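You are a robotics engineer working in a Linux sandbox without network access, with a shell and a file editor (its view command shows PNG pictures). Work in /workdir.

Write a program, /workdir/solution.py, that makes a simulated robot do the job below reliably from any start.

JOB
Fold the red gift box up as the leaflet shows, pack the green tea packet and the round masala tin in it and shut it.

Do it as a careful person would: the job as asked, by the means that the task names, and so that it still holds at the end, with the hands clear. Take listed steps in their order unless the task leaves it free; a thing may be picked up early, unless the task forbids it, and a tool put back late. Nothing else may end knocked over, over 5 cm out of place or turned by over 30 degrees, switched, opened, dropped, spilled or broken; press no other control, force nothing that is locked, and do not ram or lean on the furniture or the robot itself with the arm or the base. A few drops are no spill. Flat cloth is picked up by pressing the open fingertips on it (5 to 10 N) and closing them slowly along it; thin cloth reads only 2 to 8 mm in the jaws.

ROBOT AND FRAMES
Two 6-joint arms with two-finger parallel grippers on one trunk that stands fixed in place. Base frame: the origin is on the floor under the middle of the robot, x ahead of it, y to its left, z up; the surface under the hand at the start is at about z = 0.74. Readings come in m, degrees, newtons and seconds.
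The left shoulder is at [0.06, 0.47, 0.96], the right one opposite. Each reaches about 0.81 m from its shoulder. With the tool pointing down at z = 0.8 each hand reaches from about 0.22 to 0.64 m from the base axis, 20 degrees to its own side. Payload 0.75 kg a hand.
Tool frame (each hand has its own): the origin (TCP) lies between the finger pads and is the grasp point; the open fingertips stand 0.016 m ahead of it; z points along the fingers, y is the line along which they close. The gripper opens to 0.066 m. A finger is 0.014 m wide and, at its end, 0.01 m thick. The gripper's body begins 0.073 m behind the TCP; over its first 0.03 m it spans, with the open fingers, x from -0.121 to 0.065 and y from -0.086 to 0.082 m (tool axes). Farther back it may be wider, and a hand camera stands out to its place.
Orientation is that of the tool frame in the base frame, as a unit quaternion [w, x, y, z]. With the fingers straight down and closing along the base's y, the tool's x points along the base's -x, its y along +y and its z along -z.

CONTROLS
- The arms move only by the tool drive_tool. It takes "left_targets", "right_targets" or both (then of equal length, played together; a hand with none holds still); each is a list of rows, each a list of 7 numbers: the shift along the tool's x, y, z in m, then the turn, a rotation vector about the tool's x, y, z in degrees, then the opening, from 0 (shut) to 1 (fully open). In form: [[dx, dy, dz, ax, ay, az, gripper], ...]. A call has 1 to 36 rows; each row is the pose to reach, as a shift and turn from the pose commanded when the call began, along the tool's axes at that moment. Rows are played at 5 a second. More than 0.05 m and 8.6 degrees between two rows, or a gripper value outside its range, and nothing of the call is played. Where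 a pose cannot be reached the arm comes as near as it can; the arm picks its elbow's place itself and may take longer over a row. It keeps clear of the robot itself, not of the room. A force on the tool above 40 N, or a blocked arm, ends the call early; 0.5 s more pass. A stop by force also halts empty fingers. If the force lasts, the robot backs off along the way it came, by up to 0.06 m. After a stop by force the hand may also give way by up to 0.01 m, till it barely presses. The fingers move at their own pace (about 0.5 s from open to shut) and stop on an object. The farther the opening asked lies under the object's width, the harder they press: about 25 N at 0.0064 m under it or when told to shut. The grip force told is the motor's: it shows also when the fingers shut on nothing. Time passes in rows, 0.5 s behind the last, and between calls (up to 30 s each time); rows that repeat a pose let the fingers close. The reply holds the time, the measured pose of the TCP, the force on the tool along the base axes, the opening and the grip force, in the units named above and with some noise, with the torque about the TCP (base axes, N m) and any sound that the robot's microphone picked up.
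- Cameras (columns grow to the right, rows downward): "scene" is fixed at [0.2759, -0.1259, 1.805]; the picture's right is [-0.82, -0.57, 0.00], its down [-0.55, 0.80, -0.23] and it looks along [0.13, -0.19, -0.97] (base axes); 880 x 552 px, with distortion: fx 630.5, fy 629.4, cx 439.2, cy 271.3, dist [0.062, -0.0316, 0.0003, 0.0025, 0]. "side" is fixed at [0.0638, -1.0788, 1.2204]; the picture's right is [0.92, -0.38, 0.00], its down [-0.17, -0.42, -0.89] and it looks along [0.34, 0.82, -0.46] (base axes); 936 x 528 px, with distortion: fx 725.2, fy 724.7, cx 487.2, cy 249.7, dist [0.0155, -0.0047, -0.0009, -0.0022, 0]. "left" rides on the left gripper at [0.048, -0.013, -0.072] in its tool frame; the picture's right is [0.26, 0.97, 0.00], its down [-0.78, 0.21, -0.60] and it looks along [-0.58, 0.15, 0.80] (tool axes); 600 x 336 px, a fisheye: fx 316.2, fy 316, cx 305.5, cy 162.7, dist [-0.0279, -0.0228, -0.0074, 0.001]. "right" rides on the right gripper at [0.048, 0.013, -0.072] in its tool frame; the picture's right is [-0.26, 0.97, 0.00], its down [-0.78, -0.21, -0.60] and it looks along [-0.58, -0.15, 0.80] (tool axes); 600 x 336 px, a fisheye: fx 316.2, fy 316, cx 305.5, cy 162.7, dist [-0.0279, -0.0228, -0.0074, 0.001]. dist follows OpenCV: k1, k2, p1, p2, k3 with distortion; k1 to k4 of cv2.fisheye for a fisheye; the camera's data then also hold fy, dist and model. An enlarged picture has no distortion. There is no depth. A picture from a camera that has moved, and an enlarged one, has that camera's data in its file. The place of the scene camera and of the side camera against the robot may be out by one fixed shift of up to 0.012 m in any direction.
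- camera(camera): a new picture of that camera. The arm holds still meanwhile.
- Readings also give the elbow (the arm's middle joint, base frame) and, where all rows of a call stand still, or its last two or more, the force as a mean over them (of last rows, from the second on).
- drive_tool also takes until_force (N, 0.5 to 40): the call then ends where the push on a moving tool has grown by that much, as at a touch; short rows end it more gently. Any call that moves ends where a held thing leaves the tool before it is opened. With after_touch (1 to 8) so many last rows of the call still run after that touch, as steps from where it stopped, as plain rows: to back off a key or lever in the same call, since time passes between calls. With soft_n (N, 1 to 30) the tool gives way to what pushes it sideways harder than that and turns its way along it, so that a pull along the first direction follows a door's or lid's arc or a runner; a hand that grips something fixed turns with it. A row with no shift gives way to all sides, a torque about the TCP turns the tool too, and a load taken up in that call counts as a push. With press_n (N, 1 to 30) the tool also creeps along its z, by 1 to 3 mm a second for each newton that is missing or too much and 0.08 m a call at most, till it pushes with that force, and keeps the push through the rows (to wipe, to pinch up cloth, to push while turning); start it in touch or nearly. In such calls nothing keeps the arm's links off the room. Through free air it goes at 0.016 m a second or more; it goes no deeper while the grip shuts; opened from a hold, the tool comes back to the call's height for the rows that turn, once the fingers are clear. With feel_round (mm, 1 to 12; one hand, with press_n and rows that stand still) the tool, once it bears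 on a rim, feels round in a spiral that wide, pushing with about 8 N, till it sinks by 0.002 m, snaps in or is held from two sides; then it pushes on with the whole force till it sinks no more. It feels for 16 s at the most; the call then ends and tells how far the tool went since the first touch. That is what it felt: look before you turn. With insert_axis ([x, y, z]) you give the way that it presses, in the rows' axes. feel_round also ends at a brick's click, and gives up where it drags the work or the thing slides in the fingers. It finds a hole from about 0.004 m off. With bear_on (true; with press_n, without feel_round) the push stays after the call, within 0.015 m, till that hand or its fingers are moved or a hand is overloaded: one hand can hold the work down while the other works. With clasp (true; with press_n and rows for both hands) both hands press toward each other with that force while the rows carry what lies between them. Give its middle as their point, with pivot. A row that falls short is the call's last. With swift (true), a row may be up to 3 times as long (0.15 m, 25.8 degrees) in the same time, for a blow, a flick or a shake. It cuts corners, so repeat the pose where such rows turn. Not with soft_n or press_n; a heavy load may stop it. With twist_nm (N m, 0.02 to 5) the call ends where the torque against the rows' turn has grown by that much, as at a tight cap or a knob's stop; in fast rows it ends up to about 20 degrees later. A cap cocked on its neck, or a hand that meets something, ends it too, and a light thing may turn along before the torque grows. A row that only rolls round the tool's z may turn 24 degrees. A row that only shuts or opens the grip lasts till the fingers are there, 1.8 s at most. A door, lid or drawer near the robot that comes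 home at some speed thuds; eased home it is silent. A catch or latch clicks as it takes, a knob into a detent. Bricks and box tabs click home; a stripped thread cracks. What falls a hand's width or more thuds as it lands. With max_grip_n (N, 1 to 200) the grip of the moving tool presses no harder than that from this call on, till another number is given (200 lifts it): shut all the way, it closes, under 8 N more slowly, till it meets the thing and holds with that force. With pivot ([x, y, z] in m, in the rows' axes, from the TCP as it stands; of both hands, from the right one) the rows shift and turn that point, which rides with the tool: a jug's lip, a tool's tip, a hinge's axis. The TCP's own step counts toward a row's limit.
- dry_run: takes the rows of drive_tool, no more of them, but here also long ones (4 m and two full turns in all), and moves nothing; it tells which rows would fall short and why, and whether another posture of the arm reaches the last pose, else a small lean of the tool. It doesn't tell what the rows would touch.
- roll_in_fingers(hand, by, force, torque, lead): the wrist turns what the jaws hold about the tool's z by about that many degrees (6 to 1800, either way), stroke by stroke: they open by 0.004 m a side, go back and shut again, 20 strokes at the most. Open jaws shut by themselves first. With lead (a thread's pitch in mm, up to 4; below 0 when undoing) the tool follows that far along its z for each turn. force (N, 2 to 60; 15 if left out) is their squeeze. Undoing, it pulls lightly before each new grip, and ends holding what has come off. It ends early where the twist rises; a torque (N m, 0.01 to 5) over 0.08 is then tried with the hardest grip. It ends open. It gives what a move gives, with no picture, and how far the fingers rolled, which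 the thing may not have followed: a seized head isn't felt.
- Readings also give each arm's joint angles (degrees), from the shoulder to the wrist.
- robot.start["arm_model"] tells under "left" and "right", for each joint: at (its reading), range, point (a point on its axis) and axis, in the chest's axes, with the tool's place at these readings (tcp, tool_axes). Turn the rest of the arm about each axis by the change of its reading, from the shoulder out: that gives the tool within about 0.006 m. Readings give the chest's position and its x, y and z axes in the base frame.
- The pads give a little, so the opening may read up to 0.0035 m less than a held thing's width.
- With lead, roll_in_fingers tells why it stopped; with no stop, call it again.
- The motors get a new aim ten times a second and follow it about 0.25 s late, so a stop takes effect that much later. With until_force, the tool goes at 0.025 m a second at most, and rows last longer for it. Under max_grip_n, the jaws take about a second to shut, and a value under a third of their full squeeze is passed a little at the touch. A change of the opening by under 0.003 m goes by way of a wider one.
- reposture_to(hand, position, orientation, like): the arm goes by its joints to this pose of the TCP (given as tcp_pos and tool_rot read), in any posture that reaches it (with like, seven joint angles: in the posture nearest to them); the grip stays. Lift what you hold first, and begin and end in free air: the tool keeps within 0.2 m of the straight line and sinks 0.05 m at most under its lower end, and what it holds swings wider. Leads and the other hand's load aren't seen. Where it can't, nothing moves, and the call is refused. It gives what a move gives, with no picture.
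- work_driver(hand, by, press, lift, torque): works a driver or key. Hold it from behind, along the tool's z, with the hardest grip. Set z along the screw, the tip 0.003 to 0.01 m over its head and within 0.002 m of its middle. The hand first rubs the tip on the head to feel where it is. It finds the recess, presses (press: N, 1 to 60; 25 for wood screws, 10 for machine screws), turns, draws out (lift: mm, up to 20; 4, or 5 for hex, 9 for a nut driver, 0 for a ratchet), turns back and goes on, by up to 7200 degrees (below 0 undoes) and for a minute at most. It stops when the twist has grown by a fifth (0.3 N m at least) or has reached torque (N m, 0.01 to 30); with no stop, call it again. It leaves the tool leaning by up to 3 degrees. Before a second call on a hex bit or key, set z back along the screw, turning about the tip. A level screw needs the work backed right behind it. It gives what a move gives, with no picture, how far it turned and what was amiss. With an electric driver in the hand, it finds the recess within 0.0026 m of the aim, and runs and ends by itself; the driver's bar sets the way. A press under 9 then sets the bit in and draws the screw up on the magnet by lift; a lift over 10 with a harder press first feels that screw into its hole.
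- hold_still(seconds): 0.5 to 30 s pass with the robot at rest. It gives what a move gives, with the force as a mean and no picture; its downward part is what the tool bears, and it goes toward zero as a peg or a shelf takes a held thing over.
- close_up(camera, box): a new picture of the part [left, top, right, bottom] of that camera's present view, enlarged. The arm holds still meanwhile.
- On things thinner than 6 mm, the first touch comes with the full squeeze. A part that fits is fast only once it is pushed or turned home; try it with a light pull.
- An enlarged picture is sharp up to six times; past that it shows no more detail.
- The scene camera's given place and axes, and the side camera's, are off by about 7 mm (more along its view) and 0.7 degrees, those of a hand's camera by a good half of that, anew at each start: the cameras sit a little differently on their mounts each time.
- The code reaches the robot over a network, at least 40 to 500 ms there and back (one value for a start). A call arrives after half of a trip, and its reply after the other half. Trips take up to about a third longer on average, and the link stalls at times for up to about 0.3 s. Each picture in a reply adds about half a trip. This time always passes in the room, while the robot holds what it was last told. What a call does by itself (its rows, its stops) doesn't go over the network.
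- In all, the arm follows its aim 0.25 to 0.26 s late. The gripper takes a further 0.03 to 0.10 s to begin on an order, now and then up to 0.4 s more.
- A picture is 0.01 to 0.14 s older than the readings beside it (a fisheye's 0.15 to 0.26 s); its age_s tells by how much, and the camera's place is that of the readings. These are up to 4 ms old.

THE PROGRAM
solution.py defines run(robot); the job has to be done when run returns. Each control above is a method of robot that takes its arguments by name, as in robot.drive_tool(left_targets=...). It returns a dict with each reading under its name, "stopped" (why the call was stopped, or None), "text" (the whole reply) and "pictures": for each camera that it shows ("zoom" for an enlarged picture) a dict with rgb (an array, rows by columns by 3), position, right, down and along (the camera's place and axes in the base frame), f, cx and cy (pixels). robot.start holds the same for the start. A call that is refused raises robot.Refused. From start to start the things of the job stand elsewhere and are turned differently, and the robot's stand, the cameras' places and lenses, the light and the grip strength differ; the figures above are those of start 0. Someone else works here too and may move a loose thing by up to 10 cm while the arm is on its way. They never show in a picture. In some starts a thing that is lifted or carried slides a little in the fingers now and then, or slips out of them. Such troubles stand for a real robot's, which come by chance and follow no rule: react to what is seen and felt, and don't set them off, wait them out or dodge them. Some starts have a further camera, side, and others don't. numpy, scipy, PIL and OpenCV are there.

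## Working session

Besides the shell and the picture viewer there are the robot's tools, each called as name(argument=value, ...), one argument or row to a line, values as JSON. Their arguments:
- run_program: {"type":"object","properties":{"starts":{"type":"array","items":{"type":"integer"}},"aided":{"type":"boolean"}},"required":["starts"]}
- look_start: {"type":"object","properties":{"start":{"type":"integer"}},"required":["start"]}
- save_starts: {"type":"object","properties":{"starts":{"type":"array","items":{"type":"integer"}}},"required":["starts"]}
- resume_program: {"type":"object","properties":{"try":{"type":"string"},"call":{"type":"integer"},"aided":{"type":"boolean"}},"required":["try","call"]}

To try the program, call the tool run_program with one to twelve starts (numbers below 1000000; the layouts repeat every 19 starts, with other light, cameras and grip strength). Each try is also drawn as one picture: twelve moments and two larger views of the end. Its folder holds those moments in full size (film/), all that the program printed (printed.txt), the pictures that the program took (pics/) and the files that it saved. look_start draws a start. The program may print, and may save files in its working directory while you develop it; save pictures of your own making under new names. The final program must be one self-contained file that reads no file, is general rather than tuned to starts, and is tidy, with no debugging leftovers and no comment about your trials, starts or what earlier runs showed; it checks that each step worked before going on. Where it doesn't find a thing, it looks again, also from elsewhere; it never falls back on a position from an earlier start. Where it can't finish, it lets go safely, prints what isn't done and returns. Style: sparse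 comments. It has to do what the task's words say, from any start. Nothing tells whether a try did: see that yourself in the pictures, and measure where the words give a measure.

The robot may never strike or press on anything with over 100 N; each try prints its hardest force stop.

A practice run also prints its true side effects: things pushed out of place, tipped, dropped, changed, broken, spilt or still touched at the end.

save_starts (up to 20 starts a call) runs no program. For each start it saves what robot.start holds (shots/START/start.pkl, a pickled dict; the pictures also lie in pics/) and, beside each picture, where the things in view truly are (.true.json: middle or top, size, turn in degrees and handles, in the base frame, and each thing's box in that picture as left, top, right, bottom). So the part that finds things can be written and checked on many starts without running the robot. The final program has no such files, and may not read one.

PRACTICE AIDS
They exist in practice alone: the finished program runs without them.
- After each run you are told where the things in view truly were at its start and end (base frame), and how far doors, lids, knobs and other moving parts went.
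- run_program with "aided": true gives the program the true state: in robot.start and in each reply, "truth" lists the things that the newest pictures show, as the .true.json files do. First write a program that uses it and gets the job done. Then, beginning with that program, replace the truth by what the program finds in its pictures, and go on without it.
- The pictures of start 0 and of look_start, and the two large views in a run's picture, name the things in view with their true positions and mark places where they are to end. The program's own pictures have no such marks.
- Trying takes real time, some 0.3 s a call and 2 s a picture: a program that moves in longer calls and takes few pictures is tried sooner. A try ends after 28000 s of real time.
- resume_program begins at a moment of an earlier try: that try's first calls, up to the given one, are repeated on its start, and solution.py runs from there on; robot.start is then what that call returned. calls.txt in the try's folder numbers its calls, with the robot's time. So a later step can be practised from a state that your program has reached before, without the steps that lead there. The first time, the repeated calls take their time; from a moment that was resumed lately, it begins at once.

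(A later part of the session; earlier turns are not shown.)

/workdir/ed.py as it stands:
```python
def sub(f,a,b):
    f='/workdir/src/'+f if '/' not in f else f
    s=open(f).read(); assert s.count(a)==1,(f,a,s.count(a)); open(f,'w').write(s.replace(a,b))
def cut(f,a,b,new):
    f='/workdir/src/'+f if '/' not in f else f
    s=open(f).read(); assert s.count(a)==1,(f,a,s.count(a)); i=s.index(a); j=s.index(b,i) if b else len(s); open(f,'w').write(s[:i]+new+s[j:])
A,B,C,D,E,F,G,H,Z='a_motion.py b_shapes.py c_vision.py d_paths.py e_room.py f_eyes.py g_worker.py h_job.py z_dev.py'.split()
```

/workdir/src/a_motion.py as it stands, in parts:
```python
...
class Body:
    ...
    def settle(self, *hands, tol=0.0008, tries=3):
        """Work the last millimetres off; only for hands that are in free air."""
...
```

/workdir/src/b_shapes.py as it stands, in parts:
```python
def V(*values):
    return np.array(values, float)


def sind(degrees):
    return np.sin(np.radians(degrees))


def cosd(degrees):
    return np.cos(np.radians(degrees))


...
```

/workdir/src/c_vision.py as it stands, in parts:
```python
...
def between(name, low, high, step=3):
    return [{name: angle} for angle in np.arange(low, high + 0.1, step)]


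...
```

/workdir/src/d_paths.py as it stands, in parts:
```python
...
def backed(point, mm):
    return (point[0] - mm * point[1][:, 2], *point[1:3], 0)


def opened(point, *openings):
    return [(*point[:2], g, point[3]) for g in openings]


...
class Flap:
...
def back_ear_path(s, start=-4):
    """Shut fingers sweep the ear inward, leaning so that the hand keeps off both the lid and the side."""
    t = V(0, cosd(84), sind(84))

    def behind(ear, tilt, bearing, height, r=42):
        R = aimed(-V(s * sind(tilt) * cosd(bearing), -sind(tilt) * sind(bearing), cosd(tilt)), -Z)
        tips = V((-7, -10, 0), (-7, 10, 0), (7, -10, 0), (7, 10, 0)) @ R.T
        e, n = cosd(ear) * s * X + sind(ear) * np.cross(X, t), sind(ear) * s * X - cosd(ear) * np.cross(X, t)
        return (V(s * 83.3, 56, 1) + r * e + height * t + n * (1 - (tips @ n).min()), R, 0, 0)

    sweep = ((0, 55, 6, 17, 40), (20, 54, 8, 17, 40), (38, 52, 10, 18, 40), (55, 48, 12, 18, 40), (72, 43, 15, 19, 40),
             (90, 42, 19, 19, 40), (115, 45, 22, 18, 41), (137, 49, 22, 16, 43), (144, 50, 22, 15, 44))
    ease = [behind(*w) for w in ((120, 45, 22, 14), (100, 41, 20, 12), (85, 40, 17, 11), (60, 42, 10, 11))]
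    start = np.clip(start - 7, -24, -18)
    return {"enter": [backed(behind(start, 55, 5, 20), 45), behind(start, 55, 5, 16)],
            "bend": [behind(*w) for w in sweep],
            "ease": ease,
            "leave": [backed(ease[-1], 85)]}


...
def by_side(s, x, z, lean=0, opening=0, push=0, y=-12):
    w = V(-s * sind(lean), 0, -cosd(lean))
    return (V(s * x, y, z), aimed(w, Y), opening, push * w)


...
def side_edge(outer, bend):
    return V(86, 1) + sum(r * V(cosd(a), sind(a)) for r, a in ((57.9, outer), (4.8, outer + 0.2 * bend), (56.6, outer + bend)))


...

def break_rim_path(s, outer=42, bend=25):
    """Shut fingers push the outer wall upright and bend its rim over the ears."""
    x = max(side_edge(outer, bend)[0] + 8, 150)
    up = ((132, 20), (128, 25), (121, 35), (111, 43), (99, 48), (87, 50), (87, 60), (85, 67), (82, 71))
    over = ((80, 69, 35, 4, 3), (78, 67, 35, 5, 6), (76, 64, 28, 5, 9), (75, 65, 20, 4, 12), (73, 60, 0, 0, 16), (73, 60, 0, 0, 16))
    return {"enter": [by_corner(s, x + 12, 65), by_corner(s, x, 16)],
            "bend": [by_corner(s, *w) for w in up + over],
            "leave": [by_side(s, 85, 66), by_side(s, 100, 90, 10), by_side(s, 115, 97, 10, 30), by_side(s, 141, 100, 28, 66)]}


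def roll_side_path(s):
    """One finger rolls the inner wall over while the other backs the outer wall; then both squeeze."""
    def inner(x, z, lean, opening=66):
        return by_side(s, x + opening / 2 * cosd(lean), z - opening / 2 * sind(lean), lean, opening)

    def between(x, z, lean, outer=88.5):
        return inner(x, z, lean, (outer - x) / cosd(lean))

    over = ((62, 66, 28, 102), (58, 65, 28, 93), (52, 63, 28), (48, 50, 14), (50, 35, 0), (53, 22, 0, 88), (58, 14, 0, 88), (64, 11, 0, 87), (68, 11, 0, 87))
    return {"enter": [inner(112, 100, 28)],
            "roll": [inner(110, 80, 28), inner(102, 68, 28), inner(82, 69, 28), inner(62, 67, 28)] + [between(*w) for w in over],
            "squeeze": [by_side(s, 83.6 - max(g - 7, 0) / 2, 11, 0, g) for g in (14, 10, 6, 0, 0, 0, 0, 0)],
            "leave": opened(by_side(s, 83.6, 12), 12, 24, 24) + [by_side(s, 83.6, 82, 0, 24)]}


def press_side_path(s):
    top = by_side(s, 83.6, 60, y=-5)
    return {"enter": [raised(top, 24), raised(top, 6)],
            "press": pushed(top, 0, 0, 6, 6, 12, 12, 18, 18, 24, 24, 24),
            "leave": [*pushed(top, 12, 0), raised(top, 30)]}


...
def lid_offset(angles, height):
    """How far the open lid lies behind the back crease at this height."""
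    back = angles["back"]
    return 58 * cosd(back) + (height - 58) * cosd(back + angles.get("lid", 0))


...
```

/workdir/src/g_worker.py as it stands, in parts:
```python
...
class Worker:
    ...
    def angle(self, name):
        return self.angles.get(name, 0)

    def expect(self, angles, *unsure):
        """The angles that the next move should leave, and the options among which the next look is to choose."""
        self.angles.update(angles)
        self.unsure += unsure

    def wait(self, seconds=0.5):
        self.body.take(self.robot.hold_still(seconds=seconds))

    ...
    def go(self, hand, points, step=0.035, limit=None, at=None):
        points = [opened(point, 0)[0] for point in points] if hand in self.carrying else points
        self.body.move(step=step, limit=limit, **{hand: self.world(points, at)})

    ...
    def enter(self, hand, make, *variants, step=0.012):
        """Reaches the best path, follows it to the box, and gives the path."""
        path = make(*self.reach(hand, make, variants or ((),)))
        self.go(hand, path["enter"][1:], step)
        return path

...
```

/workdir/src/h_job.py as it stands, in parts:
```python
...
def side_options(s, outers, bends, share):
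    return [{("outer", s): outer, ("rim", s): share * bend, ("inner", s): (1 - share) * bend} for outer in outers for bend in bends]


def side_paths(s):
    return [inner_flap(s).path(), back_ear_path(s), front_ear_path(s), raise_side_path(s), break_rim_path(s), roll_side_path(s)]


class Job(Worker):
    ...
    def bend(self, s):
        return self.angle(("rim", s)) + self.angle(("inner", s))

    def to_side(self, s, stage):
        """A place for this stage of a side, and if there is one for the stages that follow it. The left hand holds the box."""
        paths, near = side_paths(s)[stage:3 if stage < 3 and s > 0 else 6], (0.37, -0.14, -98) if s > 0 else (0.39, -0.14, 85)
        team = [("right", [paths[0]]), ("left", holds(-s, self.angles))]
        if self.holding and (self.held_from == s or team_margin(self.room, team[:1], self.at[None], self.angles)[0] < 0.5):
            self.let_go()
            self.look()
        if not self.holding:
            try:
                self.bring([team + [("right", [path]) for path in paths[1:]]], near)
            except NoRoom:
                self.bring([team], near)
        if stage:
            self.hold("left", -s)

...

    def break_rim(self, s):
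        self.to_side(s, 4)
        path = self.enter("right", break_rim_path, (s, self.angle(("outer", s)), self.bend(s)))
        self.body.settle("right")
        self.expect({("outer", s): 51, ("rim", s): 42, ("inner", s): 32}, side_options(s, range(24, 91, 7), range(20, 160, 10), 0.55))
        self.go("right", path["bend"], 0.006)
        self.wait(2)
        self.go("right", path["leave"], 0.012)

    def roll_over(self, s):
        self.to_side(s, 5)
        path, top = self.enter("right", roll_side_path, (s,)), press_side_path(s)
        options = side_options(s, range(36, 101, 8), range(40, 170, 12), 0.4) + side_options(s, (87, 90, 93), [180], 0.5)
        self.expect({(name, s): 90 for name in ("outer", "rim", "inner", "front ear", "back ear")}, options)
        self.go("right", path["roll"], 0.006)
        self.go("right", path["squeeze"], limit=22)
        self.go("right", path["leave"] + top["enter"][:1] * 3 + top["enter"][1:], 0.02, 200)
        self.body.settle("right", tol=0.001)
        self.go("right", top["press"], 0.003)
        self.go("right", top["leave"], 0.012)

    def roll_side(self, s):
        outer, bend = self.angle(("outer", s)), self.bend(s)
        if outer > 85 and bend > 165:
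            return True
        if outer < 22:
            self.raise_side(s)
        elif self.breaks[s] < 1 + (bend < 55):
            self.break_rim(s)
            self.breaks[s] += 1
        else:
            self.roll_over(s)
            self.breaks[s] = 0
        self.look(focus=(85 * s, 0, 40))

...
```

```bash
cd /workdir
python3 sm.py 082 3 | cut -c1-900; awk '/STEP 11/{f=1} f' runs/082_start20/log.txt | cut -c1-170 | head -40
```

```text
start19 [3] STOP168 STOP169 L [4] L [5] t196:0.42 S L L L [6] t256:0.34 t260:0.11 t261:0.24 t261:0.12 t262:0.22 t262:0.07 t263:0.29 t265:0.01 t267:0.11 S L L [7] L [8] L [9] t351:0.40 S L L [10] L [11] L [12] L L L L509!(o--15) L t517:0.14 t521:0.15 t522:0.12 t522:0.06 t523:0.02 t523:0.04 t524:0.02 t526:0.00 t529:0.12 t529:0.13 <529 the box can't be slid to a place where the ha> L t534:0.10 t535:0.11 <535 the box can't be slid to a place where the ha> L t540:0.09 t541:0.08 <541 the box can't be slid to a place where the ha> END 542 t1276 f70 b68 fe+89 be+82 o+3 i+20 fe-89 be-83 o-55 i-13
start20 [3] L L [4] t158:0.45 S L off-6,7,-0 L [5] S L L L [6] t250:0.45 S L L [7] L [8] L335!(f-8 fe+-89) [9] t338:0.45 S L L [10] L [11] L [12] L L L L502!(r-+6 i-+8) L L L END 565 t1048 f69 b63 fe+88 be+82 i+21 fe-89 be-84 o-61 i-3
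start21 [3] L L [4] S L off-4,6,0 L L L [5] S L L [6] S L L [7] L [8] L353!(fe+-89) [9] S L L [10] L [11] L [12] L L L STOP509 <510 a hand was stopped> L517!(NOHOLD e-21,2,-0 be-+9) S L L L L608!(e-1,3,-1 r-+14) END 612 t1171 f68 b64 fe+87 be+81 o+2 i+21 fe-89 be-83 o-59 i--7
start22 [3] L L [4] S L L [5] S L L L [6] S L L [7] L [8] L [9] S L L [10] L [11] L [12] L L L L L L L544!(fe+-15) END 551 t1086 f71 b67 fe+89 be+84 o+2 i+21 fe-89 be-84 o-61 r-2 i-3
start23 [3] S L off8,8,-4 L [4] S L off-3,10,-0 L L L L [5] S L L [6] S L L [7] L [8] L380!(fe+-87) [9] S L L [10] L [11] L [12] L L L STOP527 L L L STOP589 L603!(fe+-19) END 610 t1170 f68 b68 fe+89 be+83 o+2 i+21 fe-89 be-85 o-56 r--3 i-13
start25 [3] L L [4] S L L [5] S L L L [6] S L L [7] L [8] L324!(fe+-90) [9] S L L [10] L [11] L [12] L L L L L L STOP536 L END 554 t1152 f71 b64 fe+88 be+81 i+21 fe-89 be-84 o-62 r--4 i--6
start26 [3] S L off11,8,-3 L L [4] S L off-1,6,0 L L L [5] S L L [6] S L L [7] L [8] L [9] S L L [10] L [11] L [12] L L L L L S L L L STOP613 L627!(r-+59 i-+86) END 635 t1304 f69 b64 fe+89 be+82 o+2 i+20 fe-89 be-83 o-62 i-3
start29 [3] S L "174 right hand out of reach, a" <174 a hand fell short of its aim> "177 right hand out of reach, a" "178 right hand out of reach, a" L S L L L L "310 right hand out of reach, a" <310 a hand fell short of its aim> "312 right hand out of reach, a" L S L "354 right hand out of reach, a" <354 a hand fell short of its aim> L S L "399 right hand out of reach, a" <399 a hand fell short of its aim> END 407 t720 
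start30 [3] L L [4] S L L [5] S L L L [6] S L L [7] L [8] L [9] S L L [10] L [11] L [12] L L L L L L STOP551 <552 a hand was stopped> END 556 t1082 f70 b66 fe+89 be+83 o+2 i+21 fe-90 be-83 o-62 i--2
start32 [3] STOP177 L [4] S L203!(NOHOLD e70,-110,163 o--4) off42,-163,-145 t204:0.29 S L off-3,15,-3 L L [5] S L L L [6] t324:0.02 S L L [7] L [8] L415!(fe+-87) [9] t418:0.45 S L L [10] L [11] L [12] L L L STOP573 <574 a hand was stopped> L585!(NOHOLD e-77,15,-19 o-+40) t586:0.06 t587:0.06 <587 the box can't be slid to a place where the ha> L594!(o-+9) t595:0.33 t600:0.11 t601:0.37 t603:0.37 <604 the box can't be slid to a place where the ha> L t609:0.06 t609:0.45 t610:0.06 t610:0.45 <610 the box can't be slid to a place where the ha> END 611 t1251 f70 b69 fe+88 be+82 i+21 fe-88 be-83 o-54 r--6 i-21
start34 [3] L L [4] S L off-6,9,-0 L L L L [5] S L L [6] S L L [7] L [8] L [9] S L L [10] L [11] L [12] L L L STOP538 <539 a hand was stopped> L550!(o--18) STOP571 L585!(r-+70 i-+111) L L622!(r-+17 i--6) END 627 t1162 f69 b64 fe+88 be+81 i+22 fe-88 be-83 o-59 r--10 i-17
start36 [3] L L [4] S L off-4,6,-1 L [5] S L L L [6] S L L [7] L [8] L [9] S L L [10] L [11] L [12] L L L STOP477 <478 a hand was stopped> L489!(NOHOLD e-91,9,-16 o-+46) L524!(r-+6 i-+9) G529!(o--4 r-+11 i-+28) L545!(r-+27 i-+90) L567!(r-+31 i-+94) END 572 t1128 f72 b68 fe+88 be+83 o+3 i+21 fe-89 be-83 o-56 r--20 i--84
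STEP 11 fold_ear front -1 call 399 t710
   glance 404 t722 279/313 e 0.0 0.2 0.1  
   look 418 t752 423/490 e -0.0 -0.7 0.0  | f85 b79 fe+88 be+82 i+21 fe-89 be-84 i-21
STEP 11 fold_ear front -1 call 418 t752
STEP 12 roll_side -1 call 418 t752
   glance 423 t763 306/354 e 0.0 -1.1 0.1 i--3  
   look 439 t789 408/458 e -0.6 -0.5 -0.9  | f85 b79 fe+88 be+82 i+21 fe-89 be-84 o-28 i-24
STEP 12 roll_side -1 call 439 t789
   glance 444 t801 314/372 e -0.2 -0.7 -0.8  
   look 461 t830 431/484 e -0.7 -0.0 -0.1 r-+13 i--12  | f76 b75 fe+88 be+82 i+21 fe-89 be-84 o-51 i-24
STEP 12 roll_side -1 call 461 t830
   glance 466 t846 312/344 e 0.0 -0.5 -0.0 r-+13 i--12  
   look 482 t874 477/519 e -0.5 -0.9 -0.2 r-+13 i--12  | f74 b72 fe+88 be+82 i+21 fe-89 be-84 o-53 i-24
STEP 12 roll_side -1 call 482 t874
   glance 487 t889 378/406 e -0.4 -1.3 -0.2 r-+13 i--12  
   look 502 t917 373/455 e -0.4 -0.1 -0.2 r-+6 i-+8 FIXED | f70 b69 fe+88 be+82 i+21 fe-89 be-86 o-53 r--4 i-2
STEP 12 roll_side -1 call 502 t917
   glance 507 t930 352/404 e 0.5 -1.4 -0.2  
   look 522 t953 401/445 e -0.2 -0.1 -0.2 r-+4  | f71 b69 fe+88 be+82 i+21 fe-89 be-84 o-55 r--2 i-3
STEP 12 roll_side -1 call 522 t953
   glance 526 t963 343/376 e 0.8 -1.4 -0.2 r-+4  
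   look 539 t985 401/444 e -0.3 -0.8 -0.2 r-+4  | f71 b69 fe+88 be+82 i+21 fe-89 be-84 o-55 i-3
STEP 12 roll_side -1 call 539 t985
   glance 543 t995 380/398 e 0.4 -0.8 -0.0 r-+4  
   look 557 t1023 441/515 e 1.1 0.8 -0.1 r-+14 i--14  | f68 b63 fe+88 be+82 i+21 fe-89 be-84 o-76 r-2 i-4
END 565 t1048 f69 b63 fe+88 be+82 i+21 fe-89 be-84 o-61 i-3
```

```bash
cd /workdir; awk '$1>=419 && $1<=500 && $3!="."' runs/082_start20/trace.txt | sed 's/fe+88 be+82 i+21//' | cut -c1-130; for s in 22 30 23; do awk '/STEP 11/{f=1} f' runs/082_start$s/log.txt | grep " look" | cut -d'|' -f2 | head -5; echo; done
```

```text
419 761 r 16 F 5 0 -2 w0.0/23 f85 b79  i-21 [0.385, -0.14] 81.0 
420 762 r 2 F 5 1 -2 w0.0/24 f85 b79  i-21 [0.385, -0.14] 81.0 
424 765 r 1 F -6 1 2 w0.0/24 f85 b79  i-21 [0.385, -0.14] 81.0 
425 765 r 1 F -5 0 1 w0.0/24 f85 b79  i-21 [0.385, -0.14] 81.0 
426 766 r 1 F 3 -1 -4 w0.0/24 f85 b79  i-21 [0.385, -0.14] 81.0 
427 767 r 1 F 1 0 2 w0.0/24 f85 b79  i-21 [0.385, -0.14] 81.0 
428 768 r 5 F -4 -1 3 w0.0/24 f85 b79  i-21 [0.385, -0.14] 81.0 
429 769 r 1 F 0 1 2 w0.0/23 f85 b79  i-21 [0.385, -0.14] 81.0 
430 770 r 1 F 5 1 -5 w0.0/24 f85 b79  i-21 [0.385, -0.14] 81.0 
431 771 r 1 F 0 1 3 w0.0/24 f85 b79  i-21 [0.385, -0.14] 81.0 
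432 776 r 22 F -4 -3 1 w0.0/23  fe-89 be-84 o-58 r-10 i-44 [0.385, -0.14] 82.0 tilt1
434 780 r 8 F 5 2 -2 w0.0/23 f85 b79  o-28 i-24 [0.385, -0.14] 82.0 
435 785 r 17 F -7 -2 0 w65.9/0 f85 b79  fe-89 i-24 [0.385, -0.14] 82.0 
436 788 r 9 F -10 -4 -1 w65.9/0 f85 b79  fe-89 i-24 [0.385, -0.14] 82.0 
440 798 r 16 F 7 1 -2 w0.0/26 f85  fe-89 i-24 [0.385, -0.14] 82.0 
441 800 r 10 F 2 1 2 w0.0/26 f85  fe-89 o-28 i-24 [0.385, -0.14] 82.0 
445 803 r 1 F -5 -1 1 w0.0/26 f85  fe-89 o-28 i-24 [0.385, -0.14] 82.0 
446 803 r 1 F -4 -1 2 w0.0/26 f85  fe-89 o-28 i-24 [0.385, -0.14] 82.0 
447 804 r 1 F 6 0 -3 w0.0/26 f85  fe-89 o-28 i-24 [0.385, -0.14] 82.0 
448 805 r 1 F -5 0 1 w0.0/26 f85  fe-89 o-28 i-24 [0.385, -0.14] 82.0 
449 806 r 5 F -4 -1 3 w0.0/25  fe-89 be-84 o-28 i-24 [0.385, -0.14] 82.0 
450 807 r 1 F -1 0 -4 w0.0/26  fe-89 be-84 o-28 i-24 [0.385, -0.14] 82.0 
451 808 r 1 F 4 0 -4 w0.0/26  fe-89 be-84 o-28 i-24 [0.385, -0.14] 82.0 
452 809 r 1 F -4 0 2 w0.0/26  fe-89 be-84 o-28 i-24 [0.385, -0.14] 82.0 
453 817 r 36 F -3 -6 1 w0.0/26 fe+88 be+82 o+3 i+21 fe-119 be-116 o-97 i-24 [0.384, -0.14] 81.0 tilt3
454 818 r 3 F -4 -4 2 w0.0/26  fe-110 be-108 o-95 r-4 i-29 [0.384, -0.14] 81.0 tilt1
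456 823 r 9 F 6 2 -3 w66.2/0  fe-89 be-84 o-66 r-2 i-25 [0.385, -0.14] 81.0 
457 827 r 15 F -8 -2 1 w66.2/0 b75  fe-89 o-51 i-24 [0.385, -0.14] 81.0 
458 829 r 9 F -9 -4 0 w66.2/0 f76 b75  fe-89 i-24 [0.385, -0.14] 81.0 
462 842 r 16 F 6 0 -2 w0.2/23 f76 b75  i-24 [0.385, -0.14] 81.0 
463 845 r 11 F 1 0 3 w0.2/22  fe-89 be-84 o-51 i-24 [0.385, -0.14] 81.0 
467 847 r 1 F -5 -1 2 w0.2/23  fe-89 be-84 o-51 i-24 [0.385, -0.14] 81.0 
468 848 r 1 F -5 -1 2 w0.2/22  fe-89 be-84 o-51 i-24 [0.385, -0.14] 81.0 
469 849 r 1 F 5 1 -2 w0.2/23  fe-89 be-84 o-51 i-24 [0.385, -0.14] 81.0 
470 850 r 1 F 4 2 -4 w0.2/23  fe-89 be-84 o-51 i-24 [0.385, -0.14] 81.0 
471 852 r 5 F -4 -1 3 w0.2/23  fe-89 be-84 o-51 i-24 [0.385, -0.14] 81.0 
472 852 r 1 F 5 1 -4 w0.2/23  fe-89 be-84 o-51 i-24 [0.385, -0.14] 81.0 
473 853 r 1 F -5 0 2 w0.2/22  fe-89 be-84 o-51 i-24 [0.385, -0.14] 81.0 
474 854 r 1 F 2 1 -5 w0.2/23  fe-89 be-84 o-51 i-24 [0.385, -0.14] 81.0 
475 861 r 34 F -5 -5 3 w0.2/22  fe-115 be-113 o-97 i-24 [0.384, -0.14] 81.0 
477 866 r 9 F 6 3 -2 w66.1/0  fe-89 be-84 o-66 r-2 i-25 [0.384, -0.14] 81.0 
478 871 r 16 F -7 -3 1 w66.1/0 f74  fe-89 o-53 i-24 [0.384, -0.14] 81.0 
479 873 r 9 F -9 -4 -1 w66.1/0 f74 b72  fe-89 i-24 [0.384, -0.14] 81.0 
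483 886 r 15 F 6 1 0 w66.1/0 f74 b72  i-24 [0.384, -0.14] 81.0 
484 888 r 11 F 1 0 2 w66.1/0  fe-89 be-84 o-53 i-24 [0.384, -0.14] 81.0 
488 891 r 1 F -5 0 1 w66.1/0  fe-89 be-84 o-53 i-24 [0.384, -0.14] 81.0 
489 892 r 1 F -5 -1 1 w66.1/0  fe-89 be-84 o-53 i-24 [0.384, -0.14] 81.0 
490 899 r 33 F -5 -2 22 w19.5/6 f73  fe-112 be-111 o-97 r--19 i-17 [0.386, -0.14] 82.0 
491 901 r 8 F -5 -5 24 w3.8/20 f72  fe-90 be-90 o-90 r--3 [0.389, -0.138] 83.0 
492 904 r 11 F 2 0 2 w1.4/33 fe+88 be+82 o+3 i+21 fe-89 be-89 o-89 r--4 i-2 [0.384, -0.139] 81.0 tilt3
493 905 r 1 F 3 0 3 w1.4/33 fe+88 be+82 o+3 i+21 fe-89 be-89 o-89 r--4 i-2 [0.384, -0.14] 81.0 tilt3
494 906 r 1 F 6 2 -2 w1.8/33 fe+88 be+82 o+3 i+21 fe-89 be-89 o-90 r--4 i-2 [0.383, -0.14] 81.0 tilt3
495 906 r 1 F 7 2 -4 w1.8/33 fe+88 be+82 o+3 i+21 fe-89 be-89 o-90 r--4 i-2 [0.383, -0.14] 80.0 tilt3
496 909 r 12 F 8 2 24 w1.5/33  fe-98 be-99 o-93 r--5 i-2 [0.382, -0.14] 80.0 
497 911 r 5 F 2 -2 -4 w1.7/33 fe+88 be+82 o+10 i+21 fe-89 be-86 o-80 i-2 [0.382, -0.139] 80.0 tilt10
498 915 r 16 F -8 -4 0 w66.0/0 f70  fe-89 o-53 r--4 i-2 [0.384, -0.135] 75.0 
499 916 r 3 F -10 -4 -1 w66.0/0 f70 b69  fe-89 r--4 i-2 [0.384, -0.135] 75.0 
 f86 b79 fe+88 be+84 i+22 fe-89 be-84 i-21
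 f86 b79 fe+88 be+84 i+22 fe-89 be-84 o-28 i-25
 f73 b72 fe+88 be+84 i+22 fe-89 be-84 o-51 i-25
 f72 b70 fe+88 be+84 i+22 fe-89 be-84 o-65 i-25
 f71 b70 fe+88 be+84 i+22 fe-89 be-84 o-53 r--6 i-22

 f86 b82 fe+88 be+83 i+21 fe-88 be-82 i-20
 f86 b81 fe+88 be+83 i+21 fe-88 be-83 o-29 i-24
 f79 b78 fe+88 be+83 i+21 fe-89 be-84 o-68 i-24
 f76 b74 fe+88 be+83 i+21 fe-89 be-82 o-52 i-24
 f69 b74 fe+88 be+83 i+21 fe-89 be-83 o-70 r-2 i-4

 f86 b77 fe+88 be+84 i+22 fe-88 be-85 i-21
 f85 b77 fe+88 be+84 i+22 fe-88 be-85 o-30 i-23
 f80 b77 fe+88 be+83 i+22 fe-89 be-85 o-50 i-24
 f73 b71 fe+88 be+83 i+22 fe-89 be-85 o-54 i-24
 f70 b71 fe+89 be+83 i+21 fe-89 be-85 o-54 r--3 i-17
```

```bash
cd /workdir; export OMP_NUM_THREADS=1; cp -r src src_bak_0010; cat t23.py | head -30; cat e62.py; python3 - <<'EOF'
from ed import *
cut(D,'def break_rim_path','def roll_side_path','''def break_rim_path(s, outer=28, bend=24):
    """The fingers pinch the inner wall as deep as the rim, so that only the crease beyond the rim can bend."""
    def pinch(outer, a, opening=0, short=0):
        return by_side(s, *(V(86, 1) + 57.9 * V(cosd(outer), sind(outer)) + short * V(cosd(a), sind(a))), 90 - a, opening)

    entry, loose, rest = pinch(outer, max(outer + bend, 50), 30, 8), pinch(38, 50, 7), pinch(48, 112)
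    return {"enter": [backed(entry, 66), entry, (*loose[:2], 14, 0), loose],
            "bend": opened(loose, 0, 0, 0, 0) + [pinch(*w) for w in ((30, 75), (23, 100), (20, 112))],
            "raise": [pinch(*w) for w in ((40, 116), (60, 118), (72, 119), (82, 119))],
            "leave": [pinch(64, 116), rest] + opened(rest, 8, 16, 28, 28) + [backed(*opened(rest, 28), 72)]}


def prop_path(s, offset=20):
    """Shut fingers nudge the lid from behind, since the back wall stands straighter when it has come from inside."""
    behind, upright = (by_side(s, 116, 126, 32, y=y) for y in (78 + offset, 59))
    return {"enter": [backed(behind, 45), behind], "push": [upright] * 3 + [behind], "leave": [backed(behind, 60)]}


''')
sub(D,'def roll_side_path(s):','def roll_side_path(s, outer=48, bend=68):')
sub(D,'''    return {"enter": [inner(112, 100, 28)],
            "roll": [inner(110, 80, 28), inner(102, 68, 28),''','''    x = max(side_edge(outer, bend)[0], 50 + 58 * cosd(outer)) + 24
    return {"enter": [inner(x, 125, 28)],
            "roll": [inner(x + 2, 84, 28), inner(x - 6, 70, 28), inner(102, 68, 28),''')
sub(D,'(137, 49, 22, 16, 43), (144, 50, 22, 15, 44))','(137, 49, 22, 16, 43), (144, 50, 22, 15, 44), (152, 51, 22, 15, 45))')
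cut(H,'    def break_rim(self, s):','        options = side_options(s, range(36, 101, 8)','''    def break_rim(self, s):
        self.to_side(s, 4)
        path = self.enter("right", break_rim_path, (s, self.angle(("outer", s)), self.bend(s)))
        self.body.settle("right")
        self.expect({("outer", s): 47, ("rim", s): 45, ("inner", s): 22}, side_options(s, range(20, 71, 5), range(20, 110, 8), 0.65))
        for leg in ("bend", "raise"):
            self.go("right", path[leg], 0.008)
            self.wait(3)
        self.go("right", path["leave"], 0.012)

    def prop_back(self, s):
        self.to_side(s, 5)
        path = self.enter("right", prop_path, (s, lid_offset(self.angles, 126)))
        self.expect({"back": 85}, between("back", 70, 96, 2))
        self.go("right", path["push"], 0.003)
        self.go("right", path["leave"])

    def roll_over(self, s):
        self.to_side(s, 5)
        path, top = self.enter("right", roll_side_path, (s, self.angle(("outer", s)), self.bend(s))), press_side_path(s)
''')
sub(H,'''        else:
            self.roll_over(s)
''','''        else:
            if self.angle("back") < 83:
                self.prop_back(s)
            self.roll_over(s)
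''')
sub(H,'roll_side_path(s)]','roll_side_path(s), prop_path(s)]')
sub(H,'else 6], (0.37','else None], (0.37')
EOF
```

```text
from loc import *
for _f in sorted(glob.glob('/workdir/src/[a-y]_*.py')): exec(compile(open(_f).read(),_f,'exec'))
def fine(angles): 
    P=[strew(p[3],5) for p in PANELS.values()]
    return np.vstack([p@R.T+t for p,(R,t) in zip(P,unfold(angles).values())]), np.concatenate([[k]*len(p) for k,p in enumerate(P)])
def chk(name,path,angles,first=2):
    pts,lab=fine(angles); out=[]
    for leg,ps in (path.items() if isinstance(path,dict) else [('',path)]):
        best=(99,)
        for p in ps:
            G=gripper(p[2])
            for b in range(first,len(G)):
                g=gap_to(G[b:b+1],(pts-p[0])@p[1]); i=g.argmin()
                if g[i]<best[0]: best=(round(g[i],1),b,NAMES[lab[i]])
        out.append((leg,*best))
    print(name,*[o for o in out if o[1]<12])
W={'front':85,'back':83}
R={'front':88,'back':86,**{(n,s):90 for n in('front ear','back ear','outer','rim','inner') for s in(1,-1)}}
if __name__=='__main__':
  for tag,A in (('walls',W),('rolled',R),('w-',{**R,('wing',-1):93}),('ww',{**R,('wing',-1):93,('wing',1):93}),('wwt',{**R,('wing',-1):93,('wing',1):93,'tuck':50}),('wwt+',{**R,('wing',-1):93,('wing',1):93,'tuck':50,'lid':8})):
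    H=handle_paths(A,X); print(tag,len(H))
    for k,h in enumerate(H): chk('  handle%d'%k,h,A)
  chk('clamp',clamp_path(-1),{**R,('wing',-1):93},0)
  chk('clamp',clamp_path(-1),{**R,('wing',-1):85},0)
  chk('wing',wing_path(1,lid_offset(R,112)),{**R,('wing',-1):93,('wing',1):0})
  chk('pack tin',pack_path(TIN,berth(TIN,1)),R); chk('pack tea',pack_path(TEA,berth(TEA,1)),R); chk('nudge',nudge_path(1,14,16),R)
  chk('tuck',tuck_path(1,86,0),{**R,('wing',-1):93,('wing',1):93})
def run(robot):
    global STOP_AFTER
    if 0.79 < robot.start['left_tcp_pos'][2] < 0.87: graft(robot,'078_start16',16,14)
    else:
        STOP_AFTER=13; dev_run(robot,'078_start10/state0431',1)
```

```bash
cd /workdir; ls; wc -l src/*.py; cat mk.sh; cat e62.py
```

```text
a.txt
an1.py
an2.py
an3.py
an4.py
an5.py
b.txt
calib
e1.py
e10.py
e11.py
e12.py
e13.py
e14.py
e15.py
e16.py
e17.py
e18.py
e19.py
e2.py
e20.py
e21.py
e22.py
e23.py
e24.py
e25.py
e26.py
e27.py
e28.py
e29.py
e3.py
e30.py
e31.py
e32.py
e33.py
e34.py
e35.py
e36.py
e37.py
e38.py
e39.py
e4.py
e40.py
e41.py
e42.py
e43.py
e44.py
e5.py
e50.py
e51.py
e52.py
e53.py
e54.py
e55.py
e6.py
e60.py
e61.py
e62.py
e63.py
e64.py
e65.py
e7.py
e8.py
e9.py
ed.py
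fits.pkl
kin.py
lg.sh
lib0.py
lk.py
loc.py
log.txt
mk.sh
mkcal.py
mock.py
mockA.txt
mockB.txt
montage.py
p1.py
p10.py
p11.py
p12.py
p13.py
p2.py
p3.py
p4.py
p5.py
p6.py
p7.py
p8.py
p9.py
pics
rect.py
reg.py
runs
shots
sm.py
solution.py
src
src_bak_0010
src_bak_1815
src_bak_1935
src_bak_2000
src_old_dev.py
start0
t1.py
t10.py
t10b.py
t11.py
t12.py
t13.py
t14.py
t15.py
t16.py
t17.py
t18.py
t19.py
t2.py
t20.py
t21.py
t21b.py
t21c.py
t22.py
t23.py
t24.py
t25.py
t26.py
t27.py
t28.py
t3.py
t30.py
t31.py
t32.py
t4.py
t5.py
t6.py
t7.py
t8.py
t9.py
tal.sh
v
vis.py
   276 src/a_motion.py
   136 src/b_shapes.py
   297 src/c_vision.py
   341 src/d_paths.py
   236 src/e_room.py
    91 src/f_eyes.py
   334 src/g_worker.py
   483 src/h_job.py
   147 src/z_dev.py
  2341 total
cat src/[a-y]_*.py src/z_dev.py $1 > solution.py
grep -E "^(def|class) " solution.py | sed -E 's/^(def|class) ([A-Za-z_0-9]+).*/\2/' | sort | uniq -d | grep -v "^find_thing$" | sed 's/^/DUPLICATE /'
python3 -m pyflakes solution.py 2>/dev/null | head -5
def run(robot):
    global STOP_AFTER
    if 0.79 < robot.start['left_tcp_pos'][2] < 0.87: graft(robot,'078_start16',16,14)
    else:
        STOP_AFTER=13; dev_run(robot,'078_start10/state0431',1)
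```

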